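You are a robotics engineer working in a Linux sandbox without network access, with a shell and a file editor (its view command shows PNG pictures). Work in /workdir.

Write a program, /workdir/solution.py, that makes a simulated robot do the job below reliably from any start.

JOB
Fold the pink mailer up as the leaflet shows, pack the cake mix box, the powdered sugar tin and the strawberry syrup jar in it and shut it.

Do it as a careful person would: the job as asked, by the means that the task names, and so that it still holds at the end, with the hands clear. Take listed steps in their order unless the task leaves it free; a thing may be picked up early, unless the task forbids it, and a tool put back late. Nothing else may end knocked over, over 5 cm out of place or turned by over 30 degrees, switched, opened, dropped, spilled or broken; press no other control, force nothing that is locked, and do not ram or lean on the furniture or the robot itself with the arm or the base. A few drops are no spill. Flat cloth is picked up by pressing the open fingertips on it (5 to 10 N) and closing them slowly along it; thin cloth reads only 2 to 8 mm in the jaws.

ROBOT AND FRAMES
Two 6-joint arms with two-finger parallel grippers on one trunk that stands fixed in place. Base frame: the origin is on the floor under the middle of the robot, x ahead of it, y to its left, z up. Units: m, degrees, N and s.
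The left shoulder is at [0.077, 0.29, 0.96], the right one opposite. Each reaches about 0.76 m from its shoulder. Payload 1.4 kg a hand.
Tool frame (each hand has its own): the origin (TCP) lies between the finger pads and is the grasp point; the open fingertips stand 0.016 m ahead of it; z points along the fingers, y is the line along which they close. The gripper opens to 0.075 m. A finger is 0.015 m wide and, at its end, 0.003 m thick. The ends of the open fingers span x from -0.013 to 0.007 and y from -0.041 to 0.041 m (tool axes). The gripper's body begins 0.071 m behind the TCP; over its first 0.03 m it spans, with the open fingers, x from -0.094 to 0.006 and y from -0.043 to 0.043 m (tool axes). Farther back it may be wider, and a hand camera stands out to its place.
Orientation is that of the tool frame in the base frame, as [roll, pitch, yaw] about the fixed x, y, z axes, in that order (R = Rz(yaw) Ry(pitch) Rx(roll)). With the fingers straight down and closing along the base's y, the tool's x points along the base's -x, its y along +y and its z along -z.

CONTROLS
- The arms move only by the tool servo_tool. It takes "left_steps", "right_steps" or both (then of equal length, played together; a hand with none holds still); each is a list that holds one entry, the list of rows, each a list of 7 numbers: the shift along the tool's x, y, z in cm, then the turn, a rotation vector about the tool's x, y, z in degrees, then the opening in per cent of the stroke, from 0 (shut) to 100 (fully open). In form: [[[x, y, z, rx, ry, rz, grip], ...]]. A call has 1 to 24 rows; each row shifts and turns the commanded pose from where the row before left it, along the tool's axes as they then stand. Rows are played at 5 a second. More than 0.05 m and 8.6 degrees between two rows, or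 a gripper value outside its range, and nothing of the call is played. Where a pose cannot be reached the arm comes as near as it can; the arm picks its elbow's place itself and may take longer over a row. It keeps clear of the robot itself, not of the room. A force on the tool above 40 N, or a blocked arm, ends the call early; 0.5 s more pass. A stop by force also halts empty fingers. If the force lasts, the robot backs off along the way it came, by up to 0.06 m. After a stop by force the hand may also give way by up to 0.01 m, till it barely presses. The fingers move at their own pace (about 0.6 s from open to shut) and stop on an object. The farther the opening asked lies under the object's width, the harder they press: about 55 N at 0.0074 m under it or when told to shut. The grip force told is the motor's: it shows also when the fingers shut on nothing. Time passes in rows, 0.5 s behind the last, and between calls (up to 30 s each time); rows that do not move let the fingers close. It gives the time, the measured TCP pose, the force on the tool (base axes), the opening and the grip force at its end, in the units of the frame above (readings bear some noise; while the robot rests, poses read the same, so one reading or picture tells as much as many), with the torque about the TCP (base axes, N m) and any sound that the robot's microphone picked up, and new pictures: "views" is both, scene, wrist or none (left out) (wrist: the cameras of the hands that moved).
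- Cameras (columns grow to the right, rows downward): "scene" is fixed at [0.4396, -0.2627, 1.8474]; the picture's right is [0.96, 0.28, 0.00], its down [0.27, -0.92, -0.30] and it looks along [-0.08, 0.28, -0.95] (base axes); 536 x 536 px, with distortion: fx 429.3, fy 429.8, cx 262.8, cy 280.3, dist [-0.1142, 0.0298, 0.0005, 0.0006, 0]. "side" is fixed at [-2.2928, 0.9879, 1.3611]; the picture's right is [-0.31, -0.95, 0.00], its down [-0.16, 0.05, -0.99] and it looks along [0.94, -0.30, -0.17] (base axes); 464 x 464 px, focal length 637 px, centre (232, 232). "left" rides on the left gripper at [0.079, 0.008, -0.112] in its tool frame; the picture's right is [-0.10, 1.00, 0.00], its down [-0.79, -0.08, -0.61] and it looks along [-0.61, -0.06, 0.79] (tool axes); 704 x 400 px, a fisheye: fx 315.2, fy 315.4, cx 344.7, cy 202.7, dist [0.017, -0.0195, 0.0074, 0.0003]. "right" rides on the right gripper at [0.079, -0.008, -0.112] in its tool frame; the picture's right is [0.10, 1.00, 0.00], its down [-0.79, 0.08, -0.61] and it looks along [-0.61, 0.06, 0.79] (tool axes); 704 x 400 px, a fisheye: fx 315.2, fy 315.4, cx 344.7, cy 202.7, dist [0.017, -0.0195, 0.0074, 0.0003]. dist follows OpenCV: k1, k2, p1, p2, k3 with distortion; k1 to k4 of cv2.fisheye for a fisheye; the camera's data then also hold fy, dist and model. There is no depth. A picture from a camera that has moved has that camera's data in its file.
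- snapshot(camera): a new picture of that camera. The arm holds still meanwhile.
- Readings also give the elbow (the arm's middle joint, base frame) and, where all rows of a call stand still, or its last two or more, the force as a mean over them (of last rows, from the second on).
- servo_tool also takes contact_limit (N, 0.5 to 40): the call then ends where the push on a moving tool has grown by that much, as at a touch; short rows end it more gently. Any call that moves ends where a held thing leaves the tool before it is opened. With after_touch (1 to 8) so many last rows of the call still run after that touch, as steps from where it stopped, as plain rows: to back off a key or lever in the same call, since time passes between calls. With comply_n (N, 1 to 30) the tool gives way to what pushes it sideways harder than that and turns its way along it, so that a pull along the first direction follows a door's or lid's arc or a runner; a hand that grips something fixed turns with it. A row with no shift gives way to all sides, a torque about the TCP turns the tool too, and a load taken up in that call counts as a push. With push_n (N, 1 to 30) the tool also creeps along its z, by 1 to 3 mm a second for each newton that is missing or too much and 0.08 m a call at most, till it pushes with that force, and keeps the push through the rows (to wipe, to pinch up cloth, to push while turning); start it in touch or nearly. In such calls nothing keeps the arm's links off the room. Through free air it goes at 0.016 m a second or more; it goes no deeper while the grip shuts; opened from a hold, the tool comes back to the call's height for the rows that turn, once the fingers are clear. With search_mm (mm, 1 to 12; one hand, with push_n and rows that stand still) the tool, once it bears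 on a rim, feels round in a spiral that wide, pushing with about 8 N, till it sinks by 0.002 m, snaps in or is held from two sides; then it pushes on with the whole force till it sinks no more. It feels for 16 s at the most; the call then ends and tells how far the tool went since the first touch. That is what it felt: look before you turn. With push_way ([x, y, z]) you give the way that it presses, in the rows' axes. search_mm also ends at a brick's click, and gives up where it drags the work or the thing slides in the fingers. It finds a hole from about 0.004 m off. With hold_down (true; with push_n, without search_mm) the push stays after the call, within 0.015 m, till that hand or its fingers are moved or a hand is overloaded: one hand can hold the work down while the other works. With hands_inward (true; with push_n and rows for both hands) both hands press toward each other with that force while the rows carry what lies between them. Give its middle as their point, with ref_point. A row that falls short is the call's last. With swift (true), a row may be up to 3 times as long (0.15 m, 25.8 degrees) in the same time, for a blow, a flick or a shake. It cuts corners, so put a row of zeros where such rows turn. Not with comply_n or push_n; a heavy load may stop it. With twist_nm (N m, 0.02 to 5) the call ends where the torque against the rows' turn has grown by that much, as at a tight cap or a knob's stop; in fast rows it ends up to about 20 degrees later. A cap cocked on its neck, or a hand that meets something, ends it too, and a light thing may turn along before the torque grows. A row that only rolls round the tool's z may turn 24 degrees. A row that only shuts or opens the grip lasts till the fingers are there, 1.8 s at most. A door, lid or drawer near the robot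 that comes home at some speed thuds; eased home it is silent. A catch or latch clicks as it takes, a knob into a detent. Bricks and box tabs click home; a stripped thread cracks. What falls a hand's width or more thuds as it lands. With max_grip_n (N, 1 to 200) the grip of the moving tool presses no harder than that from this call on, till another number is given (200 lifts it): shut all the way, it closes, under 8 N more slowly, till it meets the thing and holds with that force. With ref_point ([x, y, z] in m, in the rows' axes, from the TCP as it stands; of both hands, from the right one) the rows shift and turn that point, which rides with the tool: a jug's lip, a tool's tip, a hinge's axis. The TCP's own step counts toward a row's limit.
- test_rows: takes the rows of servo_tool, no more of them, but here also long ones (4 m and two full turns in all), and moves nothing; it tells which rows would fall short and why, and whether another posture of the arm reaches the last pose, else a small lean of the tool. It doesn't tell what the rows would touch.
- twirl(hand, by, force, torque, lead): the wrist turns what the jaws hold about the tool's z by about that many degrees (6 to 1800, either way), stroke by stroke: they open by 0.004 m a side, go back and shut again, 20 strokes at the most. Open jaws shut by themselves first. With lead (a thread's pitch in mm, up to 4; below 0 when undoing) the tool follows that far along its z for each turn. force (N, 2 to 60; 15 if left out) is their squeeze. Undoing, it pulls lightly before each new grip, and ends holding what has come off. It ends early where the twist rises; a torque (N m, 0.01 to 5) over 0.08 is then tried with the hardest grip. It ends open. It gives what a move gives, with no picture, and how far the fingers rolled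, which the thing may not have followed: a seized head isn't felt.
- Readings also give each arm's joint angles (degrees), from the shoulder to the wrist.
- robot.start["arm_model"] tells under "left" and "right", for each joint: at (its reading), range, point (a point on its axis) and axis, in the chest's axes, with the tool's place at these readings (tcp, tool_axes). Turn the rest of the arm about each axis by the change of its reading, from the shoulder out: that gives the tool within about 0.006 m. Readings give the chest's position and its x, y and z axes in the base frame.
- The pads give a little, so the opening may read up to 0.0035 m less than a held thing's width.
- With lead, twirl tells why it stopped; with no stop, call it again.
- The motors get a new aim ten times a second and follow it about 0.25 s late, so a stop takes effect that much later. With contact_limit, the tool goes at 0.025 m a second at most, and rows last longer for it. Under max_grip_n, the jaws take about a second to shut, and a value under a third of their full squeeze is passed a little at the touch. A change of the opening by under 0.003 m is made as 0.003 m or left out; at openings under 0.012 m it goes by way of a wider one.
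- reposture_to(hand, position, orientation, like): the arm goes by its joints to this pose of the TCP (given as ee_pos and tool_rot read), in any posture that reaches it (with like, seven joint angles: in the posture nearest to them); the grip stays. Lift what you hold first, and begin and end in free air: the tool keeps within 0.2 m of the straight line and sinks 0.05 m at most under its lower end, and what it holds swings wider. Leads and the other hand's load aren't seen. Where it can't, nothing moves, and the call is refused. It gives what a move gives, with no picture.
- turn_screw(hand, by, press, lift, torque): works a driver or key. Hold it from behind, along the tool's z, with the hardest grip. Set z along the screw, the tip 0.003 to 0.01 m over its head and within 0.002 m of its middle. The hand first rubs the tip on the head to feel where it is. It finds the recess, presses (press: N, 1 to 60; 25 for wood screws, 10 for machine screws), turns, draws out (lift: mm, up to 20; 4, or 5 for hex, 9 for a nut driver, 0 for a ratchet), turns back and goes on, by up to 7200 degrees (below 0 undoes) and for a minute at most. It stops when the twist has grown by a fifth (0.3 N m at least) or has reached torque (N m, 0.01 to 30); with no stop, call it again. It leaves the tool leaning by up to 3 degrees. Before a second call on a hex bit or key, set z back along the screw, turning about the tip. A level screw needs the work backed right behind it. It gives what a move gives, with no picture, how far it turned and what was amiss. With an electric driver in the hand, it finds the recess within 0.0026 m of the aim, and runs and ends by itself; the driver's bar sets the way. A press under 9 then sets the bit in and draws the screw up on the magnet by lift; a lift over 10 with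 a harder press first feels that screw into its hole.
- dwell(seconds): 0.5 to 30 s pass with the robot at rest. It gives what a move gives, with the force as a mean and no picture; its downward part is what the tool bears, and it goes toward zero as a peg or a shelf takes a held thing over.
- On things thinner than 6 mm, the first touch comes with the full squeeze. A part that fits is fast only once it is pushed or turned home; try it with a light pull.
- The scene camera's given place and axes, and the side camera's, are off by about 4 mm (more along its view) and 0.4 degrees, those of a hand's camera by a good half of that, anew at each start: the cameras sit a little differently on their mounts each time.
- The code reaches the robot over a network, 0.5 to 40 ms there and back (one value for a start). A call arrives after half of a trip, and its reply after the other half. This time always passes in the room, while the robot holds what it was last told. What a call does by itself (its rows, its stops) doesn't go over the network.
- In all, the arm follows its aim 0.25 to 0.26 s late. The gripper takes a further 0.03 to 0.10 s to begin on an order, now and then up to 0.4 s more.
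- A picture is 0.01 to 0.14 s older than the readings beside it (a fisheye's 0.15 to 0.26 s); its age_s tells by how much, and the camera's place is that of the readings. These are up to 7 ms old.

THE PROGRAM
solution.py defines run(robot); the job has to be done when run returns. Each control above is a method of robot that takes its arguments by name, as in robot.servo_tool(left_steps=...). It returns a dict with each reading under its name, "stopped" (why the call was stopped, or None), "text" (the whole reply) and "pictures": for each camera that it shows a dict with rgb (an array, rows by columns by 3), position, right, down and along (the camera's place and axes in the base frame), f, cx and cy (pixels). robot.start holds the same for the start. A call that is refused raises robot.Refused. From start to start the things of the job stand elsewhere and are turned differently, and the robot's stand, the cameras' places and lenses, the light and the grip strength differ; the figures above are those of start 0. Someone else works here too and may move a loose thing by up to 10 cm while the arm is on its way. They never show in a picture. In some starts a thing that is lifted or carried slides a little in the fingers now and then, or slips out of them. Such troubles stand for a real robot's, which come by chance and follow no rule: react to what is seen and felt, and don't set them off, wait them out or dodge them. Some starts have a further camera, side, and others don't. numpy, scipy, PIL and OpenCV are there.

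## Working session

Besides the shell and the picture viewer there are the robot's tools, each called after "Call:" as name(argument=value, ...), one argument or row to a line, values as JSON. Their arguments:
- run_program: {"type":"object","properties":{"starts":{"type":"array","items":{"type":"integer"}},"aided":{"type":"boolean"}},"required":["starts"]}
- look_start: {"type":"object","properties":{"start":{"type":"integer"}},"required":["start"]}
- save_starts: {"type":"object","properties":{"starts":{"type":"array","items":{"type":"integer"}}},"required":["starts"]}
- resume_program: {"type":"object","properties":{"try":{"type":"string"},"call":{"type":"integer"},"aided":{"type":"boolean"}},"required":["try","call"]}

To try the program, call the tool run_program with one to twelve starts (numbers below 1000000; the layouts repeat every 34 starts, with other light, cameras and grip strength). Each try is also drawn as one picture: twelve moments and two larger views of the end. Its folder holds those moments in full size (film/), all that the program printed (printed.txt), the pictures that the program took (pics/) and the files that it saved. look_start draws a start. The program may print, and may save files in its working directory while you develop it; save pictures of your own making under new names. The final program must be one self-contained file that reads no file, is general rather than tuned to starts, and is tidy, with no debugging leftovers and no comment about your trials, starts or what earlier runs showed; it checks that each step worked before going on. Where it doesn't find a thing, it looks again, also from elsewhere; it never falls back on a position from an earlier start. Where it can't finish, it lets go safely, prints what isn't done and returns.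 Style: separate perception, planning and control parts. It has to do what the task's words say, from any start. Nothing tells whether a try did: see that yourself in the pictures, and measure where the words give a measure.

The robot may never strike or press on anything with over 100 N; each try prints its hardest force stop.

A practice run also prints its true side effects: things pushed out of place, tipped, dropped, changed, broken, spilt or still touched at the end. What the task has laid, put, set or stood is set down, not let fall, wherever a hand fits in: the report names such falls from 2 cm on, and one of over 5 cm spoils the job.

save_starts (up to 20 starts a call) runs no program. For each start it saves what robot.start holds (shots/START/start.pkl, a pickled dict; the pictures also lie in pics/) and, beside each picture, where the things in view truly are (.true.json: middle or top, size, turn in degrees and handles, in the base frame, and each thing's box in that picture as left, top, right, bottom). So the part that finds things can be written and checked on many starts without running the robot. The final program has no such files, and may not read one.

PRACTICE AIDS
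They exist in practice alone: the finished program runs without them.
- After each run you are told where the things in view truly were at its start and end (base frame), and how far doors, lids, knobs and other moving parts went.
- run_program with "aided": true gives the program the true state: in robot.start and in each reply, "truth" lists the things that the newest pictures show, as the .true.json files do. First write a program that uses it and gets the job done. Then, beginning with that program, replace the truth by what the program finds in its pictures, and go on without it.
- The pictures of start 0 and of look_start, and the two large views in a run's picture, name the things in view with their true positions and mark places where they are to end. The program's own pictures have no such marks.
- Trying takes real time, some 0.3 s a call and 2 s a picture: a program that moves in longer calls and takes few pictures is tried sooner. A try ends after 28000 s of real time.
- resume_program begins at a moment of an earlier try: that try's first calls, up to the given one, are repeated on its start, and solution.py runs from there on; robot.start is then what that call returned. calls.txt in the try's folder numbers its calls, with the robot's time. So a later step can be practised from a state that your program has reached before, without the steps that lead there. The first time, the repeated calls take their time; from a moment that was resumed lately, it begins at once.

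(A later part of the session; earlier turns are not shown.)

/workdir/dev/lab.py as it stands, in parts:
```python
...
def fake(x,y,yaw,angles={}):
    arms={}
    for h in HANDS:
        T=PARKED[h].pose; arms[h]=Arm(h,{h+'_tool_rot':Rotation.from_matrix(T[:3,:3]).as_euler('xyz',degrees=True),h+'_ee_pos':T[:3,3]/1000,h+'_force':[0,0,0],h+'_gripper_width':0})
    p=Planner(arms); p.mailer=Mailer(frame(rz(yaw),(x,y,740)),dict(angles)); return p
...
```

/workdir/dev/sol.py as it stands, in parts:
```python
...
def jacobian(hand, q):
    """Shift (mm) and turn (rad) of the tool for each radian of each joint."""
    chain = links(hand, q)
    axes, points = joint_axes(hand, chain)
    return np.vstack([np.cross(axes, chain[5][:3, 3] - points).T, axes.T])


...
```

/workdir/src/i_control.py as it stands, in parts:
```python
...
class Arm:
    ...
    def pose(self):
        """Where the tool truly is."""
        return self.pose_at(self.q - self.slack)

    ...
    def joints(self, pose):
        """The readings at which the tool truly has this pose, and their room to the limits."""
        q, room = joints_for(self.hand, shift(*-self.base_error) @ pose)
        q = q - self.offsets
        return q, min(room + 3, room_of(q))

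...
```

```bash
cd /workdir && sed -n '1,/^def roll_ways/p' src/f1_steps.py; sed -n '/^def carry_ways/,$p' src/f1_steps.py
```

```text
# ---------------------------------------------------------------------------------------------
# Planning: the moves of each step
# ---------------------------------------------------------------------------------------------

CREASE_MOMENT = {'front': 300, 'back ear': 90, 'inner': 170, 'wing': 100, 'lid': 270, 'flap': 250}     # N mm
LIFTED = 5          # from this angle on, a finger gets under a panel's edge
LEAST = {'inner': 9, 'front': 85, 'back ear': 81, 'front ear': 81, 'wing': 86}     # the angles at which panels must come to rest
WALL_LEAN = 34
HEEL = np.array([6., 0, -71])      # where the gripper's body meets a rim, in the tool frame
DRAG_PRESS, BOARD_PRESS = 7, 18     # N
PRESS_RADIUS = 66   # how far from its crease the front wall is pressed down
FLAP_GRIP = 43      # how far from its crease the flap is pushed


def kind(name):
    return name if isinstance(name, str) else name[0]


def viewing_ways(_, target, toward, pitch, roll, far):
    """A pose from which the camera has the target in the part of its picture that the fingers leave free."""
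    R = rz(toward) @ ry(-pitch) @ rx(roll) @ DOWN
    return [Way(frame(R, target - R @ (far * np.array([-sin(25), 0, cos(25)]) + CAMERA)), OPEN, room=35)]


def viewing_options(hand, target, swing=0, pitch=8, roll=0, far=340):
    """Poses round the wished one; `swing` turns the line of sight from the arm's own direction to the other side."""
    side = SIDES[HANDS.index(hand)]
    toward = np.degrees(np.arctan2(*(target - MOUNT[hand])[1::-1]))
    return [Option(0.008 * abs(a) + 0.012 * abs(b) + 0.003 * abs(c), hand, viewing_ways, target, toward - side * (swing + a), pitch + b, side * roll, far + c)
            for a, b, c in product((0, 20, -20, 40, -40), (0, 10, -10, 22, -22), (0, 50, -40, 100))]


def viewing_plan(planner, target, spread=30, **wish):
    """Both hands, or the one that is free, look at the target, each at a point `spread` to its own side."""
    left, right = (viewing_options(hand, target + (0, side * spread, 0), **wish) for hand, side in zip(HANDS, SIDES))
    plan = Plan(0) if planner.keeper else planner.supposing(floor=0).best_pair(left, right)
    return plan if plan.options else planner.best(left + right)


def pinch_lift_ways(mailer, name, along, camera, lean, top):
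    """Open jaws across a flat panel: hover, set down, and roll about the inner tip to `top` degrees."""
    E, length = mailer.crease(name), PANELS[name].length
    inner = -1 if camera == 0 else 1
    width = min(OPEN, length + 5)
    touch = (name,)
    down = way(E, (along, width - length - 7, CARD + 6 * abs(sin(lean))), camera, (lean, -2), width, inner, touch=touch)
    pivot = E @ shift(along, width - length - 7, CARD)
    rolled = [replace(down, pose=pivot @ frame(rx(-a)) @ inverse(pivot) @ down.pose, angles={name: a}) for a in (0, top / 2, top)]
    return [down.moved(E, z=45), down] + [w.pressing(E, (0, 0, -n)) for w, n in zip(rolled, (20, 20, 14))]


def pinch_lift_plan(planner, name):
    places, tops = {'inner': (0, 20, -20), 'front': (30, -30, 60, -60), 'back ear': (0,)}[kind(name)], (50, 40, 32)
    return planner.best([Option(0.004 * abs(lean) + 0.65 * (abs(lean) > 15) + 0.015 * (tops[0] - top) + 0.02 * k, hand, pinch_lift_ways, name, along, camera, lean, top)
                         for hand, camera, lean, top, (k, along) in product(HANDS, (0, 180), (0, 8, -8, 15, -15, 24, -24), tops, enumerate(places))])


def scoop_ways(mailer, name, along, camera, lean, last):
    """The inner face of one finger comes down outside a lifted panel's edge and folds it to `last` degrees."""
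    E, length, first = mailer.crease(name), PANELS[name].length, mailer.angle(name)
    outer = 1 if camera == 0 else -1
    force = CREASE_MOMENT[kind(name)] / length
    ways = []
    for a in np.linspace(first, last, 9):
        radius = length - np.interp(a, [10, 60, 90], [1, 10, 15])
        behind = a - np.interp(a, [10, 25, 60, 90], [5, 10, 4, 1.5])
        w = way(E, (along, -radius * cos(behind), CARD / 2 + radius * sin(behind)), camera,
                (lean, -np.interp(a, [10, 60, 120, 160], [15, 15, 5, 0])), np.interp(a, [10, 60, 90], [45, 35, 24]),
                outer, angles={name: a}, touch=(name,))
        inward, onward = np.interp(a, [10, 50, 80], [1.2, .8, 0]) * force, (a > first) * np.interp(a, [130, 150], [0.9, 2 if name == 'front' else 1]) * force
        ways.append(w.pressing(E, (0, inward * cos(a) + onward * sin(a), onward * cos(a) - inward * sin(a))))
    return [ways[0].moved(E, y=-13, z=50), ways[0].moved(E, y=-13)] + ways


def press_way(F, place, camera, lean, touch):
    """Shut fingertips on the plane of frame F."""
    return way(F, (*place, 4 * sin(np.hypot(*lean))), camera, lean, touch=touch)


def hold_ways(mailer, place, camera, lean, press, states):
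    """Shut fingertips that press on the card while the creases pass through `states`."""
    down = press_way(mailer.pose @ shift(z=CARD), place, camera, lean, ('base', ('outer', 1), ('outer', -1)))
    return [down.moved(mailer.pose, z=45), down.pressing(mailer.pose, (0, 0, -press))] + [replace(down, angles=s) for s in states]


def hold_options(F, hand, places, make, *args, tilts=(22, 40), step=0.05):
    """Options for pressing at one of the places in frame F; each place costs `step` more than the one before."""
    toward = np.degrees(np.arctan2(*apply(inverse(F), MOUNT[hand])[1::-1]))
    leans = [(0, 0)] + list(product(tilts, (0, 35, -35, 70, -70, 105, -105)))
    return [Option(0.004 * tilt + step * k, hand, make, place, toward + camera, (tilt * cos(toward + side), tilt * sin(toward + side)), *args)
            for (k, place), (tilt, side), camera in product(enumerate(places), leans, (0, 50, -50, 95, -95))
            if tilt < 30 or abs(wrap(side - camera)) <= 125]


def scoop_plan(planner, name):
    if name == 'front':
        places, last, holds, press = (55, -55, 30, -30), 142, [(x, 22) for x in (0, 35, -35, 65, -65)], 22
    else:
        places, last, holds, press = (0,), 163, [(name[1] * x, y) for x, y in [(-30, 80), (0, 40), (-60, 40), (60, 0), (0, 0)]], 12
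    states = [{name: a} for a in (planner.mailer.angle(name), 90, 120, last)]
    workers = [Option(0.004 * abs(lean) + 0.02 * k, hand, scoop_ways, name, along, camera, lean, last)
               for hand, camera, lean, (k, along) in product(HANDS, (0, 180), (0, 15, -15, 30, -30), enumerate(places))]
    return planner.best_pair(workers, [o for hand in HANDS for o in hold_options(planner.mailer.pose, hand, holds, hold_ways, press, states)])


def overfold_ways(mailer, along, camera, lean):
    """Shut fingertips that help to press the front wall down, past the angle at which its ears meet the sides."""
    E = mailer.crease('front')
    over, down = (way(E, (along, -PRESS_RADIUS * cos(a), CARD + PRESS_RADIUS * sin(a)), camera, (lean, 0), angles={'front': a},
                      touch=('front',), room=6) for a in (138, 158))
    return [over.moved(E, z=45), over, down.pressing(E, (0, 0, -30))]


def overfold_plan(planner, side):
    return planner.best([Option(0.004 * lean + 0.002 * (60 - along), hand, overfold_ways, side * along, camera, side * lean)
                         for hand, along, camera, lean in product(HANDS, (60, 40, 75), (0, 180, -90, 90, -135, -45), (0, 15, 25))])


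def touching(w, mailer, name, force=0.0):
    """The waypoint, shifted till its fingers just touch a panel's outer face, and pushing on it."""
    F = mailer.bent(w.angles).frames()[name]
    outline = np.array(PANELS[name].outline, np.float32)
    points = apply(inverse(F) @ w.pose, hand_points(w.width)[:2 * len(FINGER)])
    near = points[np.abs(points[:, 2]) < 45]
    beyond = np.array([-cv2.pointPolygonTest(outline, (float(x), float(y)), True) for x, y, _ in near])
    depth = (near[:, 2] - 1.2 * np.maximum(beyond, 0) ** 1.5).max()
    return w.moved(F, z=-depth).pressing(F, (0, 0, force))


def clamp_ways(mailer, angle, along, camera, lean, states, height, width):
    """Jaws that come down astride the standing front wall and hold it at `angle`."""
    W = mailer.crease('front') @ about(rx(90 - angle), (0, 0, CARD / 2))
    down = way(W, (along, 0, height), camera, (lean, 0), width, touch=('front',))
    return [down.moved(W, z=60), down] + [replace(down, width=CARD, angles={'front': angle, **s}) for s in states]


def clamp_options(angle, places, states, height=45, width=50):
    return [Option(0.004 * abs(lean) + 0.04 * k, hand, clamp_ways, angle, along, camera, lean, states, height, width)
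            for hand, camera, lean, (k, along) in product(HANDS, (0, 180), (0, 15, -15, 30, -30, 42, -42), enumerate(places))]


def front_ear_ways(mailer, side, wall, camera, swing, lean, last):
    """Shut fingers that sweep a front ear round, from behind its outer face."""
    name, M = ('front ear', side), mailer.pose
    ways = []
    for a in np.linspace(mailer.angle(name) - 8, last, 9):
        angles = {'front': wall, name: a}
        point = apply(inverse(M) @ mailer.bent(angles).frames()[name], (side * 151, -110, 0))
        w = way(M, point, 90 + side * (camera + swing * (a / last - 0.5)), (side * lean[0], lean[1]), angles=angles, touch=(name,))
        ways.append(touching(w, mailer, name, 2.0 * (a > mailer.angle(name))))
    return [ways[0].moved(M, y=-14, z=55), ways[0].moved(M, y=-14)] + ways + [ways[5].moved(M, z=55)]


def front_ear_plan(planner, side, wall=86, last=162):
    workers = [Option(0.004 * np.hypot(*lean) + 0.001 * abs(camera - 90), hand, front_ear_ways, side, wall, camera, swing, lean, last)
               for hand, camera, swing, lean in product(HANDS, (90, 120, 150, 180, 210), (0, 60), [(0, 0), (15, 0), (28, 0), (15, -15), (15, 15)])]
    return planner.best_pair(workers, clamp_options(wall, [-side * x for x in (45, 25, 65)], [{('front ear', side): a} for a in (0, last)]))


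def back_ear_ways(mailer, side, lean, tilt, last):
    """Shut fingers that bend a standing back ear inward, from behind its outer face."""
    name, M, ways = ('back ear', side), mailer.pose, []
    for a in np.linspace(mailer.angle(name) - 8, last, 6):
        point = apply(inverse(M) @ mailer.bent({name: a}).frames()[name], (side * 148, 110, 0))
        w = way(M, point, -90, (side * lean, -tilt), angles={name: a}, touch=(name,))
        ways.append(touching(w, mailer, name, 2.0 * (a > mailer.angle(name))))
    return [ways[0].moved(M, x=side * 12, y=-30, z=50), ways[0].moved(M, x=side * 12)] + ways


def back_ear_plan(planner, side, last):
    return planner.best([Option(0.004 * lean + 0.01 * (34 - tilt), HANDS[side > 0], back_ear_ways, side, lean, tilt, last)
                         for lean, tilt in product((0, 12, 24), (34, 26))])


def crank_ways(mailer, side, spot, lean, stroke, back, splay, ahead, stop=92):
    """Jaws that take a standing back ear at `spot`. They first turn with it, so that the back wall rises
    by `stroke` while the mailer slides `ahead`, and then press it down to its stop while it pivots between
    them and the hand leans `back`. The ear is splayed, to keep the fingers off the front ear."""
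    name, M, first = ('back ear', side), mailer.pose, mailer.angle('back')
    ear = mailer.bent({name: 90}).frames()[name]
    point = apply(inverse(M) @ ear, (side * spot[0], spot[1], CARD / 2))
    start = way(M, point, -90, (0, lean), CARD, angles={name: 90, 'back': first}, touch=(name,))
    pad = np.array([-4, 0, 8])

    def turned(wall, part, slip=0.0):
        angles, carry = {name: 90 - part * splay, 'back': wall}, shift(*part * ahead * M[:3, 1])
        pose = carry @ mailer.bent(angles).frames()[name] @ inverse(ear) @ start.pose @ about(ry(slip), pad)
        return replace(start, pose=pose, angles=angles, carry=carry)

    rise = []
    for t in np.linspace(0, 1, 5):
        w = turned(first + t * stroke, t)
        rise.append(w.pressing(M, np.array([0, min(ahead / 8, 3), -6]) * (t > 0), apply(inverse(w.pose) @ w.carry @ M, (side * 90, 5, 0))))
    rest = stop - first - stroke
    press = [turned(stop - rest + t * rest, 1, t * rest + t * t * back).pressing(M, (0, -2, -11), pad) for t in np.linspace(0, 1, 5)]
    opened = replace(start, width=40)
    return [opened.moved(M, y=-25, z=45), opened] + rise + press


def crank_side(mailer):
    """The side of the ear by which the back wall is raised: that toward which the mailer lies or points."""
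    return -1 if mailer.pose[1, 3] + 3 * wrap(heading(mailer.pose) + 90) > 0 else 1


def crank_plan(planner, ahead):
    side = crank_side(planner.mailer)
    return planner.best([Option(0.03 * max(60 - lean - end, 0) + 0.005 * (back + splay - 18), HANDS[side > 0], crank_ways,
                                side, (149, 101), lean, lean + end, back, splay, ahead)
                         for lean, end, back, splay in product(range(-6, 25, 3), (48, 45, 42), (0, 4, 8), (18, 23))])


def roll_ways(mailer, side, along, camera, lean, tilt, radius=26):
def carry_ways(mailer, side, target):
    """Jaws that take a rolled side and go along with it to the target pose."""
    down = astride(mailer, side, 30, 30)
    motions = [blend(mailer.pose, target, t) @ inverse(mailer.pose) for t in np.linspace(0, 1, 4)]
    return [down.moved(down.pose, z=-75), down] + [replace(down, pose=m @ down.pose, carry=m) for m in motions]


def carry_plan(planner, target):
    return planner.best([Option(0, HANDS[side > 0], carry_ways, side, target) for side in SIDES if planner.mailer.angle(('outer', side)) > 70])
```

```bash
cd /workdir && cat src/f0_planning.py
```

```text
# ---------------------------------------------------------------------------------------------
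# Planning: poses, clearance, routes
# ---------------------------------------------------------------------------------------------

@dataclass
class Way:
    """A waypoint of one hand."""
    pose: np.ndarray
    width: float = 0
    force: np.ndarray = field(default_factory=lambda: np.zeros(3))     # pressed on the world, base axes
    at: np.ndarray = field(default_factory=tip)                        # where it acts, tool frame
    angles: dict = field(default_factory=dict)                         # creases as they then stand
    touch: tuple = ()                                                  # panels that the fingers may meet
    room: float = 12                                                   # the clearance that is ample here
    carry: np.ndarray = field(default_factory=lambda: np.eye(4))       # how the mailer has then been moved

    def moved(self, F, x=0, y=0, z=0):
        """The same waypoint, shifted along the axes of frame F and without force."""
        return replace(self, pose=shift(*F[:3, :3] @ (x, y, z)) @ self.pose, force=np.zeros(3))

    def pressing(self, F, force, at=None):
        return replace(self, force=F[:3, :3] @ np.array(force, float), at=self.at if at is None else at)


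def way(F, point, camera, lean=(0, 0), width=0, finger=0, **more):
    """Fingers down at a point of frame F. The camera lies toward the heading `camera`, and the hand's
    top leans by `lean` toward x and y. `finger` picks the tip that is placed: 1, -1, or 0 for the middle."""
    at = tip(finger * width / 2)
    R = turn((-lean[1], lean[0], 0)) @ rz(camera + 180) @ DOWN
    return Way(F @ frame(R, np.array(point) - R @ at), width, at=at, **more)


class Stance:
    """An arm at a waypoint, with what is needed to measure its clearance."""

    def __init__(self, arm, w):
        (q, self.room), self.mount = arm.joints(w.pose), MOUNT[arm.hand]
        self.pose, self.width, self.load, self.spare = w.pose, w.width, arm.load, max(w.room - 12, 0) / 2
        self.true = balls(links(arm.hand, q + arm.offsets), w.width) + arm.base_error
        if w.force.any():
            q = q + arm.torques(q, w) / STIFFNESS
            self.room = min(self.room, room_of(q) + 2)
        self.read = balls(links(arm.hand, q), w.width)

    def ease(self):
        """Room to the joint limits, the trunk's plate and the arm's own foot: 1 is ample, 0 is none."""
        over = np.concatenate([self.read, self.true])[:, ::2] - (160, 868)
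        plate = np.where(over.max(1) > 0, np.hypot(*np.maximum(over, 0).T), over.max(1)) - np.tile(RADII, 2)
        foot = np.linalg.norm((self.read - self.mount).clip((-np.inf, -np.inf, 20)) - (0, 0, 20), axis=1) - RADII
        return min(self.room / 7, (plate.min() + 4) / 14, (foot[:HAND_BALLS + 5].min() - 55) / 20)

    def clearance(self, mailer, blocks=(), touch=(), wanted=12):
        """Room to the table, the mailer and the blocks, in parts of what is wanted."""
        hand = hand_points(self.width)
        points = np.vstack([apply(self.pose, np.vstack([hand, self.load])), self.true[HAND_BALLS:]])
        radii = np.r_[np.zeros(len(hand) + len(self.load)), RADII[HAND_BALLS:]]
        frames = np.array(list(mailer.frames().values()) + [b.pose for b in blocks])
        edges = np.concatenate([EDGES] + [[b.edges] for b in blocks])
        middle, half = np.array([(CARD / 2, 0)] * len(EDGES) + [(b.size[2] / 2,) * 2 for b in blocks]).T[:, :, None]
        local = (points - frames[:, None, :3, 3]) @ frames[:, :3, :3]
        beside = (local[..., :2] @ edges[..., :2].transpose(0, 2, 1) + edges[:, None, :, 2]).max(-1)
        gaps = np.hypot(beside.clip(0), (np.abs(local[..., 2] - middle) - half).clip(0)) - radii
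        height = points[:, 2] - radii - TABLE - CARD
        if touch:
            fingers = np.arange(len(points)) < (len(hand) if 'palm' in touch else 2 * len(FINGER))
            flat = (frames[:, 2, 2] > 0.99) & (np.abs(frames[:, 2, 3] - TABLE) < 10)
            met = [i for i, name in enumerate(NAMES + [b.name for b in blocks]) if name in touch or (flat[i] and name in PANELS)]
            gaps[np.ix_(met, fingers)] = np.inf
            height[fingers] += np.where(hand[fingers[:len(hand)], 2] > -20, np.inf, 4)
        return min(gaps.min() - 3, height.min()) / wanted


def arms_gap(one, other):
    """Room between stances of the two arms, as the controller reckons it and as it truly is."""
    least = np.inf
    for side in ('read', 'true'):
        a, b = (np.vstack([getattr(s, side) for s in stances]) for stances in (one, other))
        least = min(least, (cdist(a, b) - np.tile(RADII, len(one))[:, None] - np.tile(RADII, len(other))).min())
    return (least + 3 - one[0].spare - other[0].spare) / 15


PARKED = {hand: way(np.eye(4), (250, 400 * s, 980), 180 + 20 * s) for hand, s in zip(HANDS, SIDES)}


class Option:
    """One way of making a move: its cost, the hand, and how its waypoints follow from the mailer."""

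    whim = 0.0      # how much chance adds to the costs, so that a move that has failed is made in another way
    random = np.random.default_rng(0)

    def __init__(self, cost, hand, make, *args):
        self.cost, self.hand, self.make, self.args = cost + Option.whim * Option.random.random(), hand, make, args

    def ways(self, mailer):
        return self.make(mailer, *self.args)


@dataclass
class Plan:
    """The options that were chosen, one a hand. Its value is the room that they leave, less their cost."""
    value: float
    options: tuple = ()

    def ways(self, mailer):
        return {option.hand: option.ways(mailer) for option in self.options}


class Planner:
    """Rates and chooses ways for the arms among the mailer and the blocks."""

    def __init__(self, arms):
        self.arms = arms
        self.mailer = None
        self.blocks = []
        self.table = None       # lines round the part of the table that things were seen to stand on
        self.keeper = None      # the hand that keeps hold of the mailer
        self.floor = -0.6       # the least value of a plan

    def block(self, name):
        for block in self.blocks:
            if block.name == name:
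                return block
        raise Trouble(f'the {name} was not found')

    def supposing(self, **changes):
        planner = copy(self)
        vars(planner).update(changes)
        return planner

    def rate(self, hand, ways, beat=-np.inf):
        """The least room along the waypoints (1 at most), and their stances. Gives up below `beat`."""
        stances, worst = [], 1.0
        for w in ways:
            stances.append(Stance(self.arms[hand], w))
            worst = min(worst, stances[-1].ease())
            if worst <= beat:
                return worst, stances
        for w, stance in zip(ways, stances):
            mailer = Mailer(w.carry @ self.mailer.pose, {**self.mailer.angles, **w.angles})
            worst = min(worst, stance.clearance(mailer, self.blocks, w.touch, w.room))
            if worst <= beat:
                break
        return worst, stances

    def best(self, options, beside=(), floor=None, rated=None):
        """The plan of the best option. `beside` are stances of the other arm; `rated` keeps ratings from call to call."""
        plan = Plan(self.floor if floor is None else floor)
        if self.keeper and not beside:
            beside = [Stance(self.arms[self.keeper], self.arms[self.keeper].goal)]
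        for option in sorted(options, key=lambda o: o.cost):
            if 1 - option.cost <= plan.value:
                break
            if option.hand == self.keeper:
                continue
            if rated is None:
                room, stances = self.rate(option.hand, option.ways(self.mailer), plan.value + option.cost)
            else:
                if option not in rated:
                    rated[option] = self.rate(option.hand, option.ways(self.mailer), plan.value + option.cost)
                room, stances = rated[option]
            if beside and room - option.cost > plan.value:
                room = min(room, arms_gap(stances, beside))
            if room - option.cost > plan.value:
                plan = Plan(room - option.cost, (option,))
        return plan

    def best_pair(self, workers, helpers):
        """The plan of the best of the workers' options together with one of the helpers' for the other hand."""
        ranked, rated, plan = [], {}, Plan(self.floor)
        for option in workers:
            room, stances = self.rate(option.hand, option.ways(self.mailer), self.floor + option.cost)
            ranked.append((room - option.cost, option, stances))
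        for own, option, stances in sorted(ranked, key=lambda r: -r[0]):
            if own <= plan.value:
                break
            helps = self.best([o for o in helpers if o.hand != option.hand], stances, plan.value, rated)
            if helps.options:
                plan = Plan(min(own, helps.value), (option, *helps.options))
        return plan

    def route(self, goals, attempt=0):
        """Waypoints that take the hands in `goals` there through free air: hand -> list, of equal lengths."""
        rng = np.random.default_rng(attempt)
        for extra, wanted in ((4, 30),) * (attempt > 0) + ((0, 20), (3, 14), (6, 10), (10, 6)):
            nodes = {hand: self._stops(hand, goals.get(hand), extra, rng) for hand in HANDS}
            legs = {}
            path = self._search(nodes, lambda a, b: self._free(nodes, legs, a, b, wanted))
            if path:
                return {hand: [w for a, b in zip(path, path[1:]) for w in legs[hand, a[k], b[k]][0]]
                        for k, hand in enumerate(HANDS) if hand in goals}
        raise Trouble('no free route for the arms')

    def _stops(self, hand, goal, extra, rng):
        """Joint angles and widths of the start, the goal and places to pass by."""
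        arm = self.arms[hand]
        ends = [arm.goal] + ([goal] if goal else [])
        passes = []
        if goal:
            for end in ends:
                passes += [end.moved(np.eye(4), z=60), end.moved(end.pose, z=-60), end.moved(end.pose, z=-50).moved(np.eye(4), z=110)]
            passes.append(replace(PARKED[hand], width=goal.width))
            for k in range(extra):
                near = blend(ends[k % 2].pose, PARKED[hand].pose, rng.uniform(0, 0.7))
                passes.append(Way(shift(*rng.normal((0, 0, 50), 50)) @ near, ends[k % 2].width))
        stops = [(*arm.joints(w.pose), w.width) for w in ends + passes]
        return [(q, width) for k, (q, room, width) in enumerate(stops) if k < len(ends) or room > 3]

    @staticmethod
    def _search(nodes, free):
        """Shortest path over pairs of stops; legs are tested only when they are about to be used."""
        Q = [np.array([q for q, _ in nodes[hand]]) for hand in HANDS]
        cost = [np.abs((q[:, None] - q) * (1, 1, 1, .6, .6, .4)).max(-1) for q in Q]
        pairs = list(product(*(range(len(q)) for q in Q)))
        goal = tuple(min(1, len(q) - 1) for q in Q)

        def length(a, b):
            parts = [cost[k][a[k], b[k]] for k in (0, 1)]
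            return max(parts) + 0.3 * min(parts) + 0.05

        queue, seen = [(0, 0, [(0, 0)])], set()
        while queue:
            _, gone, path = heappop(queue)
            if path[-1] in seen or (len(path) > 1 and not free(*path[-2:])):
                continue
            if path[-1] == goal:
                return path
            seen.add(path[-1])
            for pair in pairs:
                if pair not in seen:
                    far = gone + length(path[-1], pair)
                    heappush(queue, (far + length(pair, goal), far, path + [pair]))
        return None

    def _free(self, nodes, legs, a, b, wanted, count=12):
        for k, hand in enumerate(HANDS):
            if (hand, a[k], b[k]) not in legs:
                arm, (qa, wa), (qb, wb) = self.arms[hand], nodes[hand][a[k]], nodes[hand][b[k]]
                ways = [Way(arm.pose_at(qa + (qb - qa) * t), wa + (wb - wa) * t) for t in np.linspace(0, 1, count + 1)]
                stances = [Stance(arm, w) for w in ways]
                ok = True
                if a[k] != b[k]:
                    rooms = [min(s.ease() * 2, s.clearance(self.mailer, self.blocks, (), wanted)) for s in stances]
                    ok = self._keeps(rooms, a[k] == 0, b[k] == 1)
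                legs[hand, a[k], b[k]] = ways[1:], stances, ok
        (_, left, left_ok), (_, right, right_ok) = (legs[hand, a[k], b[k]] for k, hand in enumerate(HANDS))
        gaps = [arms_gap([one], [other]) * 15 / wanted for one, other in zip(left, right)] if left_ok and right_ok else None
        return bool(gaps) and self._keeps(gaps, a == (0, 0), all(k == min(1, len(nodes[hand]) - 1) for k, hand in zip(b, HANDS)))

    @staticmethod
    def _keeps(rooms, from_start, to_goal):
        """Whether a leg keeps its room; next to the route's ends it may have as little as they have."""
        needed = np.ones(len(rooms))
        fade = np.linspace(0, 1.5, len(rooms))
        if from_start:
            needed = np.minimum(needed, rooms[0] - 0.1 + fade)
        if to_goal:
            needed = np.minimum(needed, rooms[-1] - 0.1 + fade[::-1])
        return bool((np.array(rooms) >= needed).all())
```

```bash
cd /workdir && echo "### 0"; awk '/^== 1 /{f=1} f' runs/083_start0/log.txt | grep -v "find\|above" | head -32 | cut -c1-140| sed -E 's/ +/ /g'; echo "### 12"; awk '/^== 12 /{f=1} f' runs/083_start12/log.txt | head -8 | cut -c1-140| sed -E 's/ +/ /g'; for s in 9 12 28; do echo "### $s"; awk '/^== [67] /{f=1} /^== 8 /{f=0} f' runs/083_start$s/log.txt | grep -E "^==|stand|front_ear|!|broke|sweep" | cut -c1-160| sed -E 's/ +/ /g'; done
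```

```text
### 0
== 1 fold[('inner', 1)] t=49 call 36 cpu 17
 stand inner (325,120,-80) 0.40 
 -36 shoveR board 0.80 (398,-283,12) cam-49 lean(0,0) || (412,-309,57) cam-49 lean(0,0)
 slid R e(-1,-36,-2) F(1,4,12) w0 | 
 stand inner (325,120,-80) 0.40 
 -53 dragRL -0.22 (140,0,4) cam-145 lean(-1,-22) || (-75,30,4) cam-99 lean(-3,22)
!? 75.1 l (row 1: the arm would meet the robot's body; short by 0.013 m and 1.0 degrees; no cle
A move broke off: a pose is out of reach
 stand inner (325,120,-80) 0.40 
 -61 dragRL -0.19 (140,0,4) cam-145 lean(-1,-22) || (-75,30,4) cam-99 lean(-3,22)
!? 79.8 l (row 12: the arm would meet the robot's body; short by 0.004 m and 2.0 degrees; no cl
!? 84.0 l (row 5: the arm would meet the robot's body; short by 0.005 m and 4.0 degrees; no cle
!? 87.9 l (row 1: the arm would meet the robot's body; short by 0.012 m and 0.0 degrees; no cle
A move broke off: a pose is out of reach
 -76 pinch_liftL 1.00 (191,0,3) cam90 lean(2,0)
 030 030l:75/97 | 
 shut L e(-3,4,-8) F(0,-4,18) w68 | 
 top 50 L e(-2,15,-5) F(-1,7,23) w66 | M(254,194,-22) r.in=48
 031 | r.in=18
== 2 fold[('inner', -1)] t=120 call 99 cpu 27
 stand inner (325,90,-80) 0.40 
 -99 dragRL -0.25 (140,0,4) cam-144 lean(-1,-22) || (-75,30,4) cam-97 lean(-4,22)
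!? 120.3 l (row 12: the arm would meet the robot's body; short by 0.009 m and 6.0 degrees; no cl
!? 126.4 l (row 1: the arm would meet the robot's body; short by 0.013 m and 1.0 degrees; no cle
A move broke off: a pose is out of reach
 stand inner (325,90,-80) 0.40 
 -111 dragRL -0.39 (140,0,4) cam-143 lean(0,-22) || (-75,30,4) cam-97 lean(-4,22)
!? 130.9 l (row 12: the arm would meet the robot's body; short by 0.006 m and 4.0 degrees; no cl
!? 134.6 l (row 5: the arm would meet the robot's body; short by 0.007 m and 5.0 degrees; no cle
!? 138.4 l (row 1: the arm would meet the robot's body; short by 0.012 m and 0.0 degrees; no cle
A move broke off: a pose is out of reach
 -126A move broke off: the hands do not reach there
### 12
== 12 pack[] t=840 call 843 cpu 123
 find tin 135r 0.72 (471,-174,-20) d(-20,-8)
 -847 packL tin 1.00 (271,90,23) cam-142 lean(-30,-24) || (32,32,14) cam-90 lean(0,-38)
A move broke off: no free route for the arms
 find tin 136r 0.71 (471,-173,-20) d(-20,-7)
 -850 packL tin 1.00 (271,90,23) cam-142 lean(-30,-24) || (32,32,14) cam-90 lean(0,-38)
A move broke off: no free route for the arms
 find tin 137r 0.72 (472,-174,-20) d(-19,-8)
### 9
== 6 fold[('front ear', 1)] t=453 call 388 cpu 73
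 stand front ear (325,90,-80) 0.30 
 stand front ear (325,90,-80) 0.30 
 stand front ear (325,90,-80) 0.30 
 stand front ear (325,90,-80) 0.30 
 stand front ear (325,90,-80) 0.30 
 stand front ear (325,90,-80) 0.30 
 stand front ear (325,90,-80) 0.30 
 stand front ear (325,90,-80) 0.30 
 -524 front_earRL 0.88 (145,-113,43) cam173 lean(15,15) || (-45,-70,45) cam178 lean(-30,-4)
 sweep R e(-2,-2,0) F(-1,4,-1) w0 L e(-3,0,0) F(-2,0,2) w2 | fr=85 r.frea=172
== 7 fold[('front ear', -1)] t=634 call 555 cpu 118
 -555 front_earLR -0.24 (-145,-121,42) cam-90 lean(0,0) || (45,-70,45) cam2 lean(30,-4)
!? 634.1 l (row 9: the arm would meet the robot's body; short by 0.017 m and 5.0 degrees; no cle
!? 641.7 l (row 2: the arm would meet the robot's body; short by 0.008 m and 2.0 degrees; no cle
!? 641.7 l (row 2: the arm would meet the robot's body; short by 0.008 m and 2.0 degrees; no cle
!? 641.7 l (row 2: the arm would meet the robot's body; short by 0.008 m and 2.0 degrees; no cle
A move broke off: a pose is out of reach
 stand front ear (325,120,-90) 0.30 
 stand front ear (325,120,-90) 0.30 
 -603 front_earLR 0.80 (-147,-113,43) cam-26 lean(-15,15) || (65,-70,45) cam1 lean(15,-4)
!? 689.0 l (row 17: the arm would meet the robot's body; short by 0.007 m and 6.0 degrees; no cl
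 sweep L e(0,-4,-2) F(0,3,-1) w0 R e(-3,1,-1) F(-2,-1,9) w2 | l.frea=172
### 12
== 6 fold[('front ear', 1)] t=550 call 525 cpu 80
 -525 front_earRL 0.74 (134,-133,41) cam-90 lean(15,0) || (-45,-70,45) cam-0 lean(0,-4)
!? 559.2 r (row 5: the arm would meet the robot's body; short by 0.008 m and 0.0 degrees; no cle
A move broke off: a pose is out of reach
 stand front ear (325,240,-90) 0.30 
 -553 front_earRL 0.75 (133,-133,41) cam-90 lean(15,0) || (-45,-70,45) cam-0 lean(0,-4)
 sweep R e(3,-2,-1) F(3,0,0) w0 L e(-1,6,2) F(0,-1,5) w3 | M(342,237,-91) fr=84 r.frea=172
== 7 fold[('front ear', -1)] t=621 call 584 cpu 99
 -584 front_earLR 0.88 (-138,-122,42) cam-21 lean(0,0) || (45,-70,45) cam2 lean(30,-4)
 sweep L e(-1,-5,0) F(-1,3,0) w0 R e(1,-1,-3) F(1,-1,8) w3 | l.frea=172
### 28
== 6 fold[('front ear', 1)] t=308 call 293 cpu 44
 stand front ear (345,180,-80) 0.30 
 -312 front_earRL 0.85 (112,-145,41) cam-90 lean(15,0) || (-45,-70,45) cam179 lean(-15,-4)
 sweep R e(-3,-4,3) F(-2,3,-1) w0 L e(-1,-1,2) F(0,-1,0) w2 | fr=85 r.frea=170
== 7 fold[('front ear', -1)] t=373 call 341 cpu 70
 -341 front_earLR 0.26 (-110,-148,40) cam-61 lean(-15,15) || (45,-70,45) cam1 lean(15,-4)
!? 373.0 l (row 9: the arm would meet the robot's body; short by 0.008 m and 4.0 degrees; no cle
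!? 377.5 l (row 3: the arm would meet the robot's body; short by 0.005 m and 2.0 degrees; no cle
!? 379.9 l (row 2: the arm would meet the robot's body; short by 0.014 m and 0.0 degrees; no cle
A move broke off: a pose is out of reach
 stand front ear (325,240,-90) 0.30 
 -379 front_earLR 0.78 (-113,-145,41) cam-90 lean(-15,0) || (65,-70,45) cam1 lean(15,-4)
 sweep L e(3,-6,2) F(-1,2,-1) w0 R e(1,-1,-2) F(3,-1,7) w2 | l.frea=172
```

```bash
cd /workdir && cat src/g_stands.py
```

```text
# ---------------------------------------------------------------------------------------------
# Planning: where the mailer has to stand
# ---------------------------------------------------------------------------------------------

# For each stage: the value at which its plans have ample room, and the places (x, y, heading) round which the
# arms have the reach for it. Near CENTRE they have it for all stages. Each place has its mirror image.
CENTRE = (380, 95, -88)
FLAT = list(product((325, 345, 365, 385, 405, 425), range(0, 241, 30), range(-100, -45, 10)))
STAGES = {
    'inner': (0.5, FLAT),
    'front': (0.4, [(x, y, a) for x, y, a in FLAT if x >= np.interp(a, [-80, -70, -60], [380, 360, 325])]),
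    'back ear': (0.4, list(product((325, 345, 365, 380), range(0, 181, 30), range(-100, -55, 10)))),
    'front ear': (0.4, FLAT),
    'crank': (0.2, [(x + 2.3 * (a + 90), y, a) for x, y, a in product((335, 350, 365), range(45, 251, 25), range(-90, -55, 5))]),
    'box': (0.4, list(product((380, 400, 420), range(5, 131, 30), (-90,))))}


def with_mirrored(places):
    places = np.array(places, float)
    return np.vstack([places, places * (1, -1, -1) - (0, 0, 180)])


def stage_plans(planner, stage):
    """The plans for what is left to do of a stage."""
    mailer = planner.mailer

    def given(angles):
        return planner.supposing(mailer=mailer.bent(angles), keeper=None)

    if stage == 'crank':
        ahead = crank_advance(planner)
        yield crank_plan(planner, ahead)
        yield roll_plan(planner.supposing(mailer=Mailer(mailer.pose @ shift(y=ahead - 25), {**mailer.angles, 'back': 86})), -crank_side(mailer))
    elif stage == 'box':
        angles = {(name, side): 90 for name in ('outer', 'rim', 'inner') for side in SIDES}
        for side in SIDES:
            if mailer.angle(('outer', side)) < 70:
                yield roll_plan(given({}), side)
        for name in [('wing', side) for side in SIDES if mailer.angle(('wing', side)) < 80]:
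            yield wing_plan(given(angles), name[1])
            angles[name] = 90
        yield lid_plan(given({**angles, 'lid': 0, 'flap': 0}))
    else:
        for name in [n for n in NAMES if kind(n) == stage and mailer.angle(n) < LEAST[stage]]:
            if stage == 'front ear':
                yield front_ear_plan(planner, name[1])
                continue
            if mailer.angle(name) < LIFTED:
                yield pinch_lift_plan(planner, name)
            if stage != 'inner':
                yield scoop_plan(given({name: max(mailer.angle(name), 15)}), name)


def stage_value(planner, stage, beat):
    """How well a stage can be done where the mailer stands; `beat` if no better than that."""
    value = STAGES[stage][0]
    for plan in stage_plans(planner.supposing(floor=beat), stage):
        value = min(value, plan.value)
        if value <= beat:
            break
    return value


def margins(planner, places, blocks=None):
    """How far the mailer would keep off the other things at each of the places."""
    frames = np.array(list(Mailer(np.eye(4), planner.mailer.angles).frames().values()))
    rim, poses = rim_points(frames)[::2], poses_of(places, TABLE)
    blocks = [b for b in planner.blocks if b.packed is None] if blocks is None else blocks
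    return np.min([np.full(len(poses), 99)] + [outside(carried(inverse(b.pose) @ poses, rim), b.edges).min(1) for b in blocks], axis=0)


def crank_advance(planner):
    """How far the mailer is to slide away from the trunk while its back wall is raised, to give the next hand room."""
    mailer = planner.mailer
    x, _, a = with_mirrored([place_of(mailer.pose)])[int(crank_side(mailer) > 0)]
    raised = planner.supposing(mailer=mailer.bent({'back': 90}))
    steps = np.linspace(np.clip(np.interp(wrap(a + 90), [0, 15, 30], [406, 412, 445]) - x, 15, 60), 10, 6)
    return steps[np.argmax(np.minimum(margins(raised, [place_of(mailer.pose @ shift(y=far - 8)) for far in steps]), 3))]


def riders(planner):
    """The board and the goods that stand on it."""
    board = planner.block('board')
    return [b for b in planner.blocks if b.name != 'leaflet' and outside(apply(inverse(board.pose), b.pose[:3, 3]), board.edges) < 0]


def choose_stand(planner, stage, shunned=()):
    """The pose for a stage, or None if the mailer may stay where it is. The board may be in its way, at a cost.
    At the `shunned` places the arms have met their limits."""
    here, (ample, places) = place_of(planner.mailer.pose), STAGES[stage]
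    places, weights, board = with_mirrored([CENTRE] + places), np.array([1, 1, 3]), riders(planner)
    pressed = np.array(list(product((-1, 1), (-1, 1), [0]))) * ((200, 30, 0) if stage == 'inner' else (110, 70, 0))
    drawback = np.maximum(outside(carried(poses_of(np.vstack([places, here]), TABLE), pressed), planner.table).max(1), 0) / 100
    for place in shunned:
        drawback += 0.3 * np.exp(-(((np.vstack([places, here]) - place) * weights / 35) ** 2).sum(1))
    fixed = margins(planner, places, [b for b in planner.blocks if b not in board and b.packed is None])
    costs = (np.interp(fixed, [-100, 5, 30], [3, 0.15, 0]) + np.interp(margins(planner, places, board), [-100, -50, 4, 10, 35], [2, 0.6, 0.35, 0.15, 0]) +
             cdist(places * weights, with_mirrored([CENTRE]) * weights).min(1) / 1200 +
             np.linalg.norm((places - here) * weights, axis=1) / 2000 + drawback[:-1] + 0.1)
    chosen, value = None, stage_value(planner, stage, planner.floor) - drawback[-1] - (stage == 'crank') * 0.05
    value = -np.inf if value <= planner.floor else value
    for k in np.argsort(costs)[:25]:
        if ample - costs[k] > value:
            pose = poses_of([places[k]], TABLE)[0]
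            supposed = planner.supposing(mailer=replace(planner.mailer, pose=pose))
            found = stage_value(supposed, stage, max(value + costs[k], planner.floor))
            if found > max(value + costs[k], planner.floor):
                chosen, value = pose, found - costs[k]
    return chosen


def board_shifts(planner):
    """Vectors by which the board can be shifted without leaving the table or meeting other things, the shortest first."""
    board, moving = planner.block('board'), riders(planner)
    rim = apply(board.pose, board.ring(0)[0])
    for far, toward in product((30, 45, 60, 80, 105), range(0, 360, 20)):
        by = far * np.array([cos(toward), sin(toward), 0])
        room = [outside(apply(inverse(b.pose), rim + by), b.edges).min() for b in planner.blocks if b not in moving]
        room.append(margins(planner, [place_of(planner.mailer.pose)], [board.at(shift(*by) @ board.pose)])[0])
        if min(room) > 10 and outside(board.pose[:3, 3] + by, planner.table) < -25:
            yield by


def clearing_shift(planner, target):
    """How to shift the board out of the way of the mailer's target pose; None if it need not be, or cannot."""
    board, place = planner.block('board'), [place_of(target)]
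    if margins(planner, place, [board])[0] < 7:
        return next((by for by in board_shifts(planner) if margins(planner, place, [board.at(shift(*by) @ board.pose)])[0] > 20 and
                     shove_plan(planner.supposing(floor=0.2), by).options), None)
    return None


def nearing_shift(planner, good, value):
    """How to shift the board so that taking a good on it is worth more than `value`; None if there is no such way."""
    def distance(by):
        return min(np.linalg.norm(good.pose[:3, 3] + by - MOUNT[hand]) for hand in HANDS)

    chosen = None
    shifts = sorted(board_shifts(planner), key=distance) if good in riders(planner) else []
    for far in (45, 60, 80, 105):
        for by in [by for by in shifts if abs(np.linalg.norm(by) - far) < 1][:2]:
            found = take_value(planner, {b.name: shift(*by) for b in riders(planner)}, good) - far / 1000
            if found > value and shove_plan(planner.supposing(floor=0), by).options:
                chosen, value = by, found
    return chosen


def packing_move(planner, good):
    """What to do next to get a good into the box: 'carry' or 'turn' it by a plan, or 'shift' the board by a vector."""
    direct = pack_plan(planner, good)
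    if direct.value > 0.3:
        return 'carry', direct
    fetch = fetch_plan(planner, good)
    if fetch.value > 0.45:
        return 'carry', fetch
    turn_plan = Plan(0) if good.round else nudge_plan(planner, good)
    if turn_plan.options:
        return 'turn', turn_plan
    plan = max(direct, fetch, key=lambda p: p.value)
    by = nearing_shift(planner, good, max(plan.value, 0) + 0.1)
    return ('carry', plan) if by is None else ('shift', by)


def next_stop(planner, target):
    """Where to slide the mailer next on its way to the target pose, keeping off the other things."""
    start, end = place_of(planner.mailer.pose), place_of(target)
    detours = np.random.default_rng(0).normal(0, 1, (120, 3)) * np.outer(np.linspace(0, 1, 120), (70, 70, 18))
    wanted = min(*margins(planner, [start, end]), 12)

    def cost(detour):
        via = (start + end) / 2 + detour
        tight = wanted - margins(planner, np.vstack([np.linspace(start, via, 6), np.linspace(via, end, 6)])).min()
        return max(tight - 2, 0) + 0.05 * np.linalg.norm(detour * (1, 1, 3))

    detour = min(detours, key=cost)
    leg = (start + end) / 2 + detour - start if detour.any() else end - start
    return poses_of([start + leg / np.ceil(max(np.linalg.norm(leg[:2]) / 170, abs(leg[2]) / 36, 1e-3))], TABLE)[0]
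```

```bash
cd /workdir && cat > /tmp/c.py <<'E'
import sys; sys.path[:0]=['/workdir/dev']
from lab import *
p=fake(340,100,-80)
for h,xy in (('left',(300,290)),('left',(330,230)),('left',(420,240)),('right',(370,-20)),('right',(400,60)),('right',(330,-260))):
    w=way(np.eye(4),(*xy,743),180); q=p.arms[h].joints(w.pose)[0]; J=jacobian(h,q); J=J[:3]+np.cross(J[3:].T,w.pose[:3,:3]@w.at).T
    r=np.array(xy)-MOUNT[h][:2]; R=rz(np.degrees(np.arctan2(r[1],r[0]))); C=R.T@(J/STIFFNESS@J.T)@R
    print(h,xy,'%.0f'%np.linalg.norm(r),'rr %.1f tt %.1f zz %.1f rz %.1f'%(C[0,0],C[1,1],C[2,2],C[0,2]))
E
python3 /tmp/c.py; awk '/^== 6 /{f=1} /^== 7 /{f=0} f' runs/083_start9/log.txt | grep -E "drag|slid" | cut -c1-130 | head -10; grep -h slid runs/083*/log.txt | wc -l
```

```text
left (300, 290) 240 rr 9.8 tt 4.2 zz 0.9 rz 0.2
left (330, 230) 279 rr 9.6 tt 4.5 zz 1.2 rz 0.4
left (420, 240) 365 rr 9.2 tt 5.2 zz 2.0 rz 0.7
right (370, -20) 418 rr 9.0 tt 5.6 zz 2.6 rz 1.2
right (400, 60) 495 rr 8.3 tt 6.5 zz 3.6 rz 1.3
right (330, -260) 273 rr 9.7 tt 4.4 zz 1.2 rz 0.3
 -388  dragRL 1.00 (140,0,3) cam-16 lean(0,0) || (-140,0,3) cam-64 lean(0,0)
     slid  R e(-6,2,-4) F(5,2,4) w0 L e(-10,4,-1) F(-5,0,7) w0 | M(332,93,-65)
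 -405  dragRL 1.00 (140,0,3) cam-9 lean(0,0) || (-140,0,3) cam-152 lean(0,0)
     slid  R e(-9,2,-5) F(5,1,4) w0 L e(-4,1,-1) F(-4,0,7) w0 | M(329,93,-69)
 -422  dragRL 1.00 (140,0,3) cam-5 lean(0,0) || (-140,0,3) cam-149 lean(0,0)
     slid  R e(-5,1,-5) F(4,2,4) w0 L e(-12,2,-1) F(-5,-1,6) w0 | M(328,93,-71)
 -439  dragRL 1.00 (140,0,3) cam-3 lean(0,0) || (-140,0,3) cam-52 lean(0,0)
     slid  R e(-6,-1,-5) F(4,1,4) w0 L e(-8,1,-1) F(-4,0,6) w0 | M(327,91,-73)
 -456  dragRL 1.00 (140,0,3) cam-1 lean(0,0) || (-140,0,3) cam-50 lean(0,0)
     slid  R e(-4,1,-5) F(3,2,6) w0 L e(-8,0,-1) F(-4,0,6) w0 | 
58
```

```bash
cd /workdir && grep -h "broke off: stopped" runs/083*/log.txt | head -2; grep -n reposture runs/083*/calls.txt | cut -c1-200| head; cat /tmp/a.py; grep -n "def correct" -A42 src/d_perception.py | head -90
```

```text
A move broke off: stopped in row 4 (right hand): the force on the tool passed its limit at 40 N (the readings are from after the stop); the commanded pose is now the measured one
A move broke off: stopped in row 2 (left hand): the force on the tool passed its limit at 49 N (the readings are from after the stop); the commanded pose is now the measured one
runs/083_start12/calls.txt:809:809 807.3 s reposture_to
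import sys; sys.path[:0]=['/workdir/dev','/workdir/tools']
from vis import *
d=sys.argv[1]; ims=[]
for tag in sys.argv[2:]:
    f=glob.glob('/workdir/runs/%s/v_%s*.pkl'%(d,tag))[0]; v,tr,m=load_view(f); h=v.arm.hand
    tr.correct([v]); e=tr.state[Tracker.ERRORS[h]]; v.arm.errors=e; sd=np.sqrt(np.diag(tr.cov))[Tracker.ERRORS[h]]
    print(f[-8:],'q',vec(np.degrees(v.q)),'off',np.degrees(e[:6]),e[6:9],e[9:12],np.round(e[12:],2).tolist(),'sd',np.degrees(sd[:6]),sd[6:12])
    im=draw(tr,v,v.pic['rgb']); im[v.free<1]=v.pic['rgb'][v.free<1]
    for s in (1,-1):
        for p in [(2,s*v.width/2,16),(-9,s*v.width/2,16),(3,s*v.width/2,-20)]:
            cv2.circle(im,tuple(np.int32(v.pixels(apply(v.arm.pose_at(v.q),p))*8)),12,(255,255,0),-1,cv2.LINE_AA,3)
    ims.append(im)
ims+=[0*ims[0]]*(len(ims)%2)
Image.fromarray(np.vstack([np.hstack(ims[k:k+2]) for k in range(0,len(ims),2)])).save('/workdir/v/m.png')
316:    def correct(self, views, loose=(), reach=130, spin=35):
317-        """Takes in what the views show, and tells whether the mailer was made out in them. The `loose`
318-        creases may stand at any angle; if need be, the mailer is sought up to `reach` and `spin` away."""
319-        for view in views:
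320-            k = np.arange(len(self.cov))[self.ERRORS[view.arm.hand]]
321-            self.cov[k, k] += ARM_DRIFT ** 2
322-        results = []
323-        for attempt in range(7):
324-            prior, cov = self.state.copy(), self.cov.copy()
325-            guess = self.random.multivariate_normal(prior, cov * (attempt > 0))
326-            if attempt % 2:
327-                guess = prior = self.search(views[attempt // 2:][:1] or views, reach, spin)
328-                cov[:3, :3] += np.diag([25, 25, 6]) ** 2
329-            state, after = self.fit(views, guess, prior, cov)
330-            for name in loose:
331-                k, angle = 2 + NAMES.index(name), self.scan(views, name, state)
332-                if abs(angle - state[k]) > 5:
333-                    state[k] = prior[k] = angle
334-                    state, after = self.fit(views, state, prior, cov)
335-            found, due = np.transpose([self.support([view], None, state) for view in views])
336-            results.append(((found - 0.55 * due).sum() - 10 * (attempt % 2), ((found + 8) / (due + 8)).min(), found.sum(), state, after))
337-            _, share, count, state, after = max(results, key=lambda r: r[0])
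338-            if count > 40 and share > (0.85 if attempt < 2 else 0.75):
339-                break
340-        if count > 30 and share > 0.62:
341-            self.state, self.cov = state, after
342-            return True
343-        return False
344-
345-    def support(self, views, panels=None, state=None):
346-        """How many points of these panels' rims show where they should, and how many should."""
347-        found = np.concatenate([self.outline(view, panels, state).found() for view in views])
348-        return found.sum(), len(found)
349-
350-    def scan(self, views, name, state):
351-        """The angle of a crease at which most of its panels' edges show, all else being as in `state`.
352-        Edges that other panels account for tell nothing."""
353-        k, panels, angles = 2 + NAMES.index(name), family(name), np.arange(-80, 181, 3.)
354-        scores = -0.12 * np.minimum(np.abs(angles - self.state[k]), 25) - 0.02 * np.abs(angles - self.state[k])
355-        for view in views:
356-            frames, camera = np.array(list(self.mailer(state).frames().values())), self.camera(view, state)
357-            others = view.project(apply(inverse(camera), rim_points(frames)[~np.isin(RIM_PANEL, panels)]))
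358-            for i, angle in enumerate(angles):
```

```bash
cd /workdir && python3 /tmp/a.py runs/083_start15 053r 054l 082r 083l; ls -t v | head -2
```

```text
m.png
lay.pngTraceback (most recent call last):
  File "/tmp/a.py", line 5, in <module>
    f=glob.glob('/workdir/runs/%s/v_%s*.pkl'%(d,tag))[0]; v,tr,m=load_view(f); h=v.arm.hand
      ~~~~~~~~~~~~~~~~~~~~~~~~~~~~~~~~~~~~~~~~~~~~~~~^^^
IndexError: list index out of range
```

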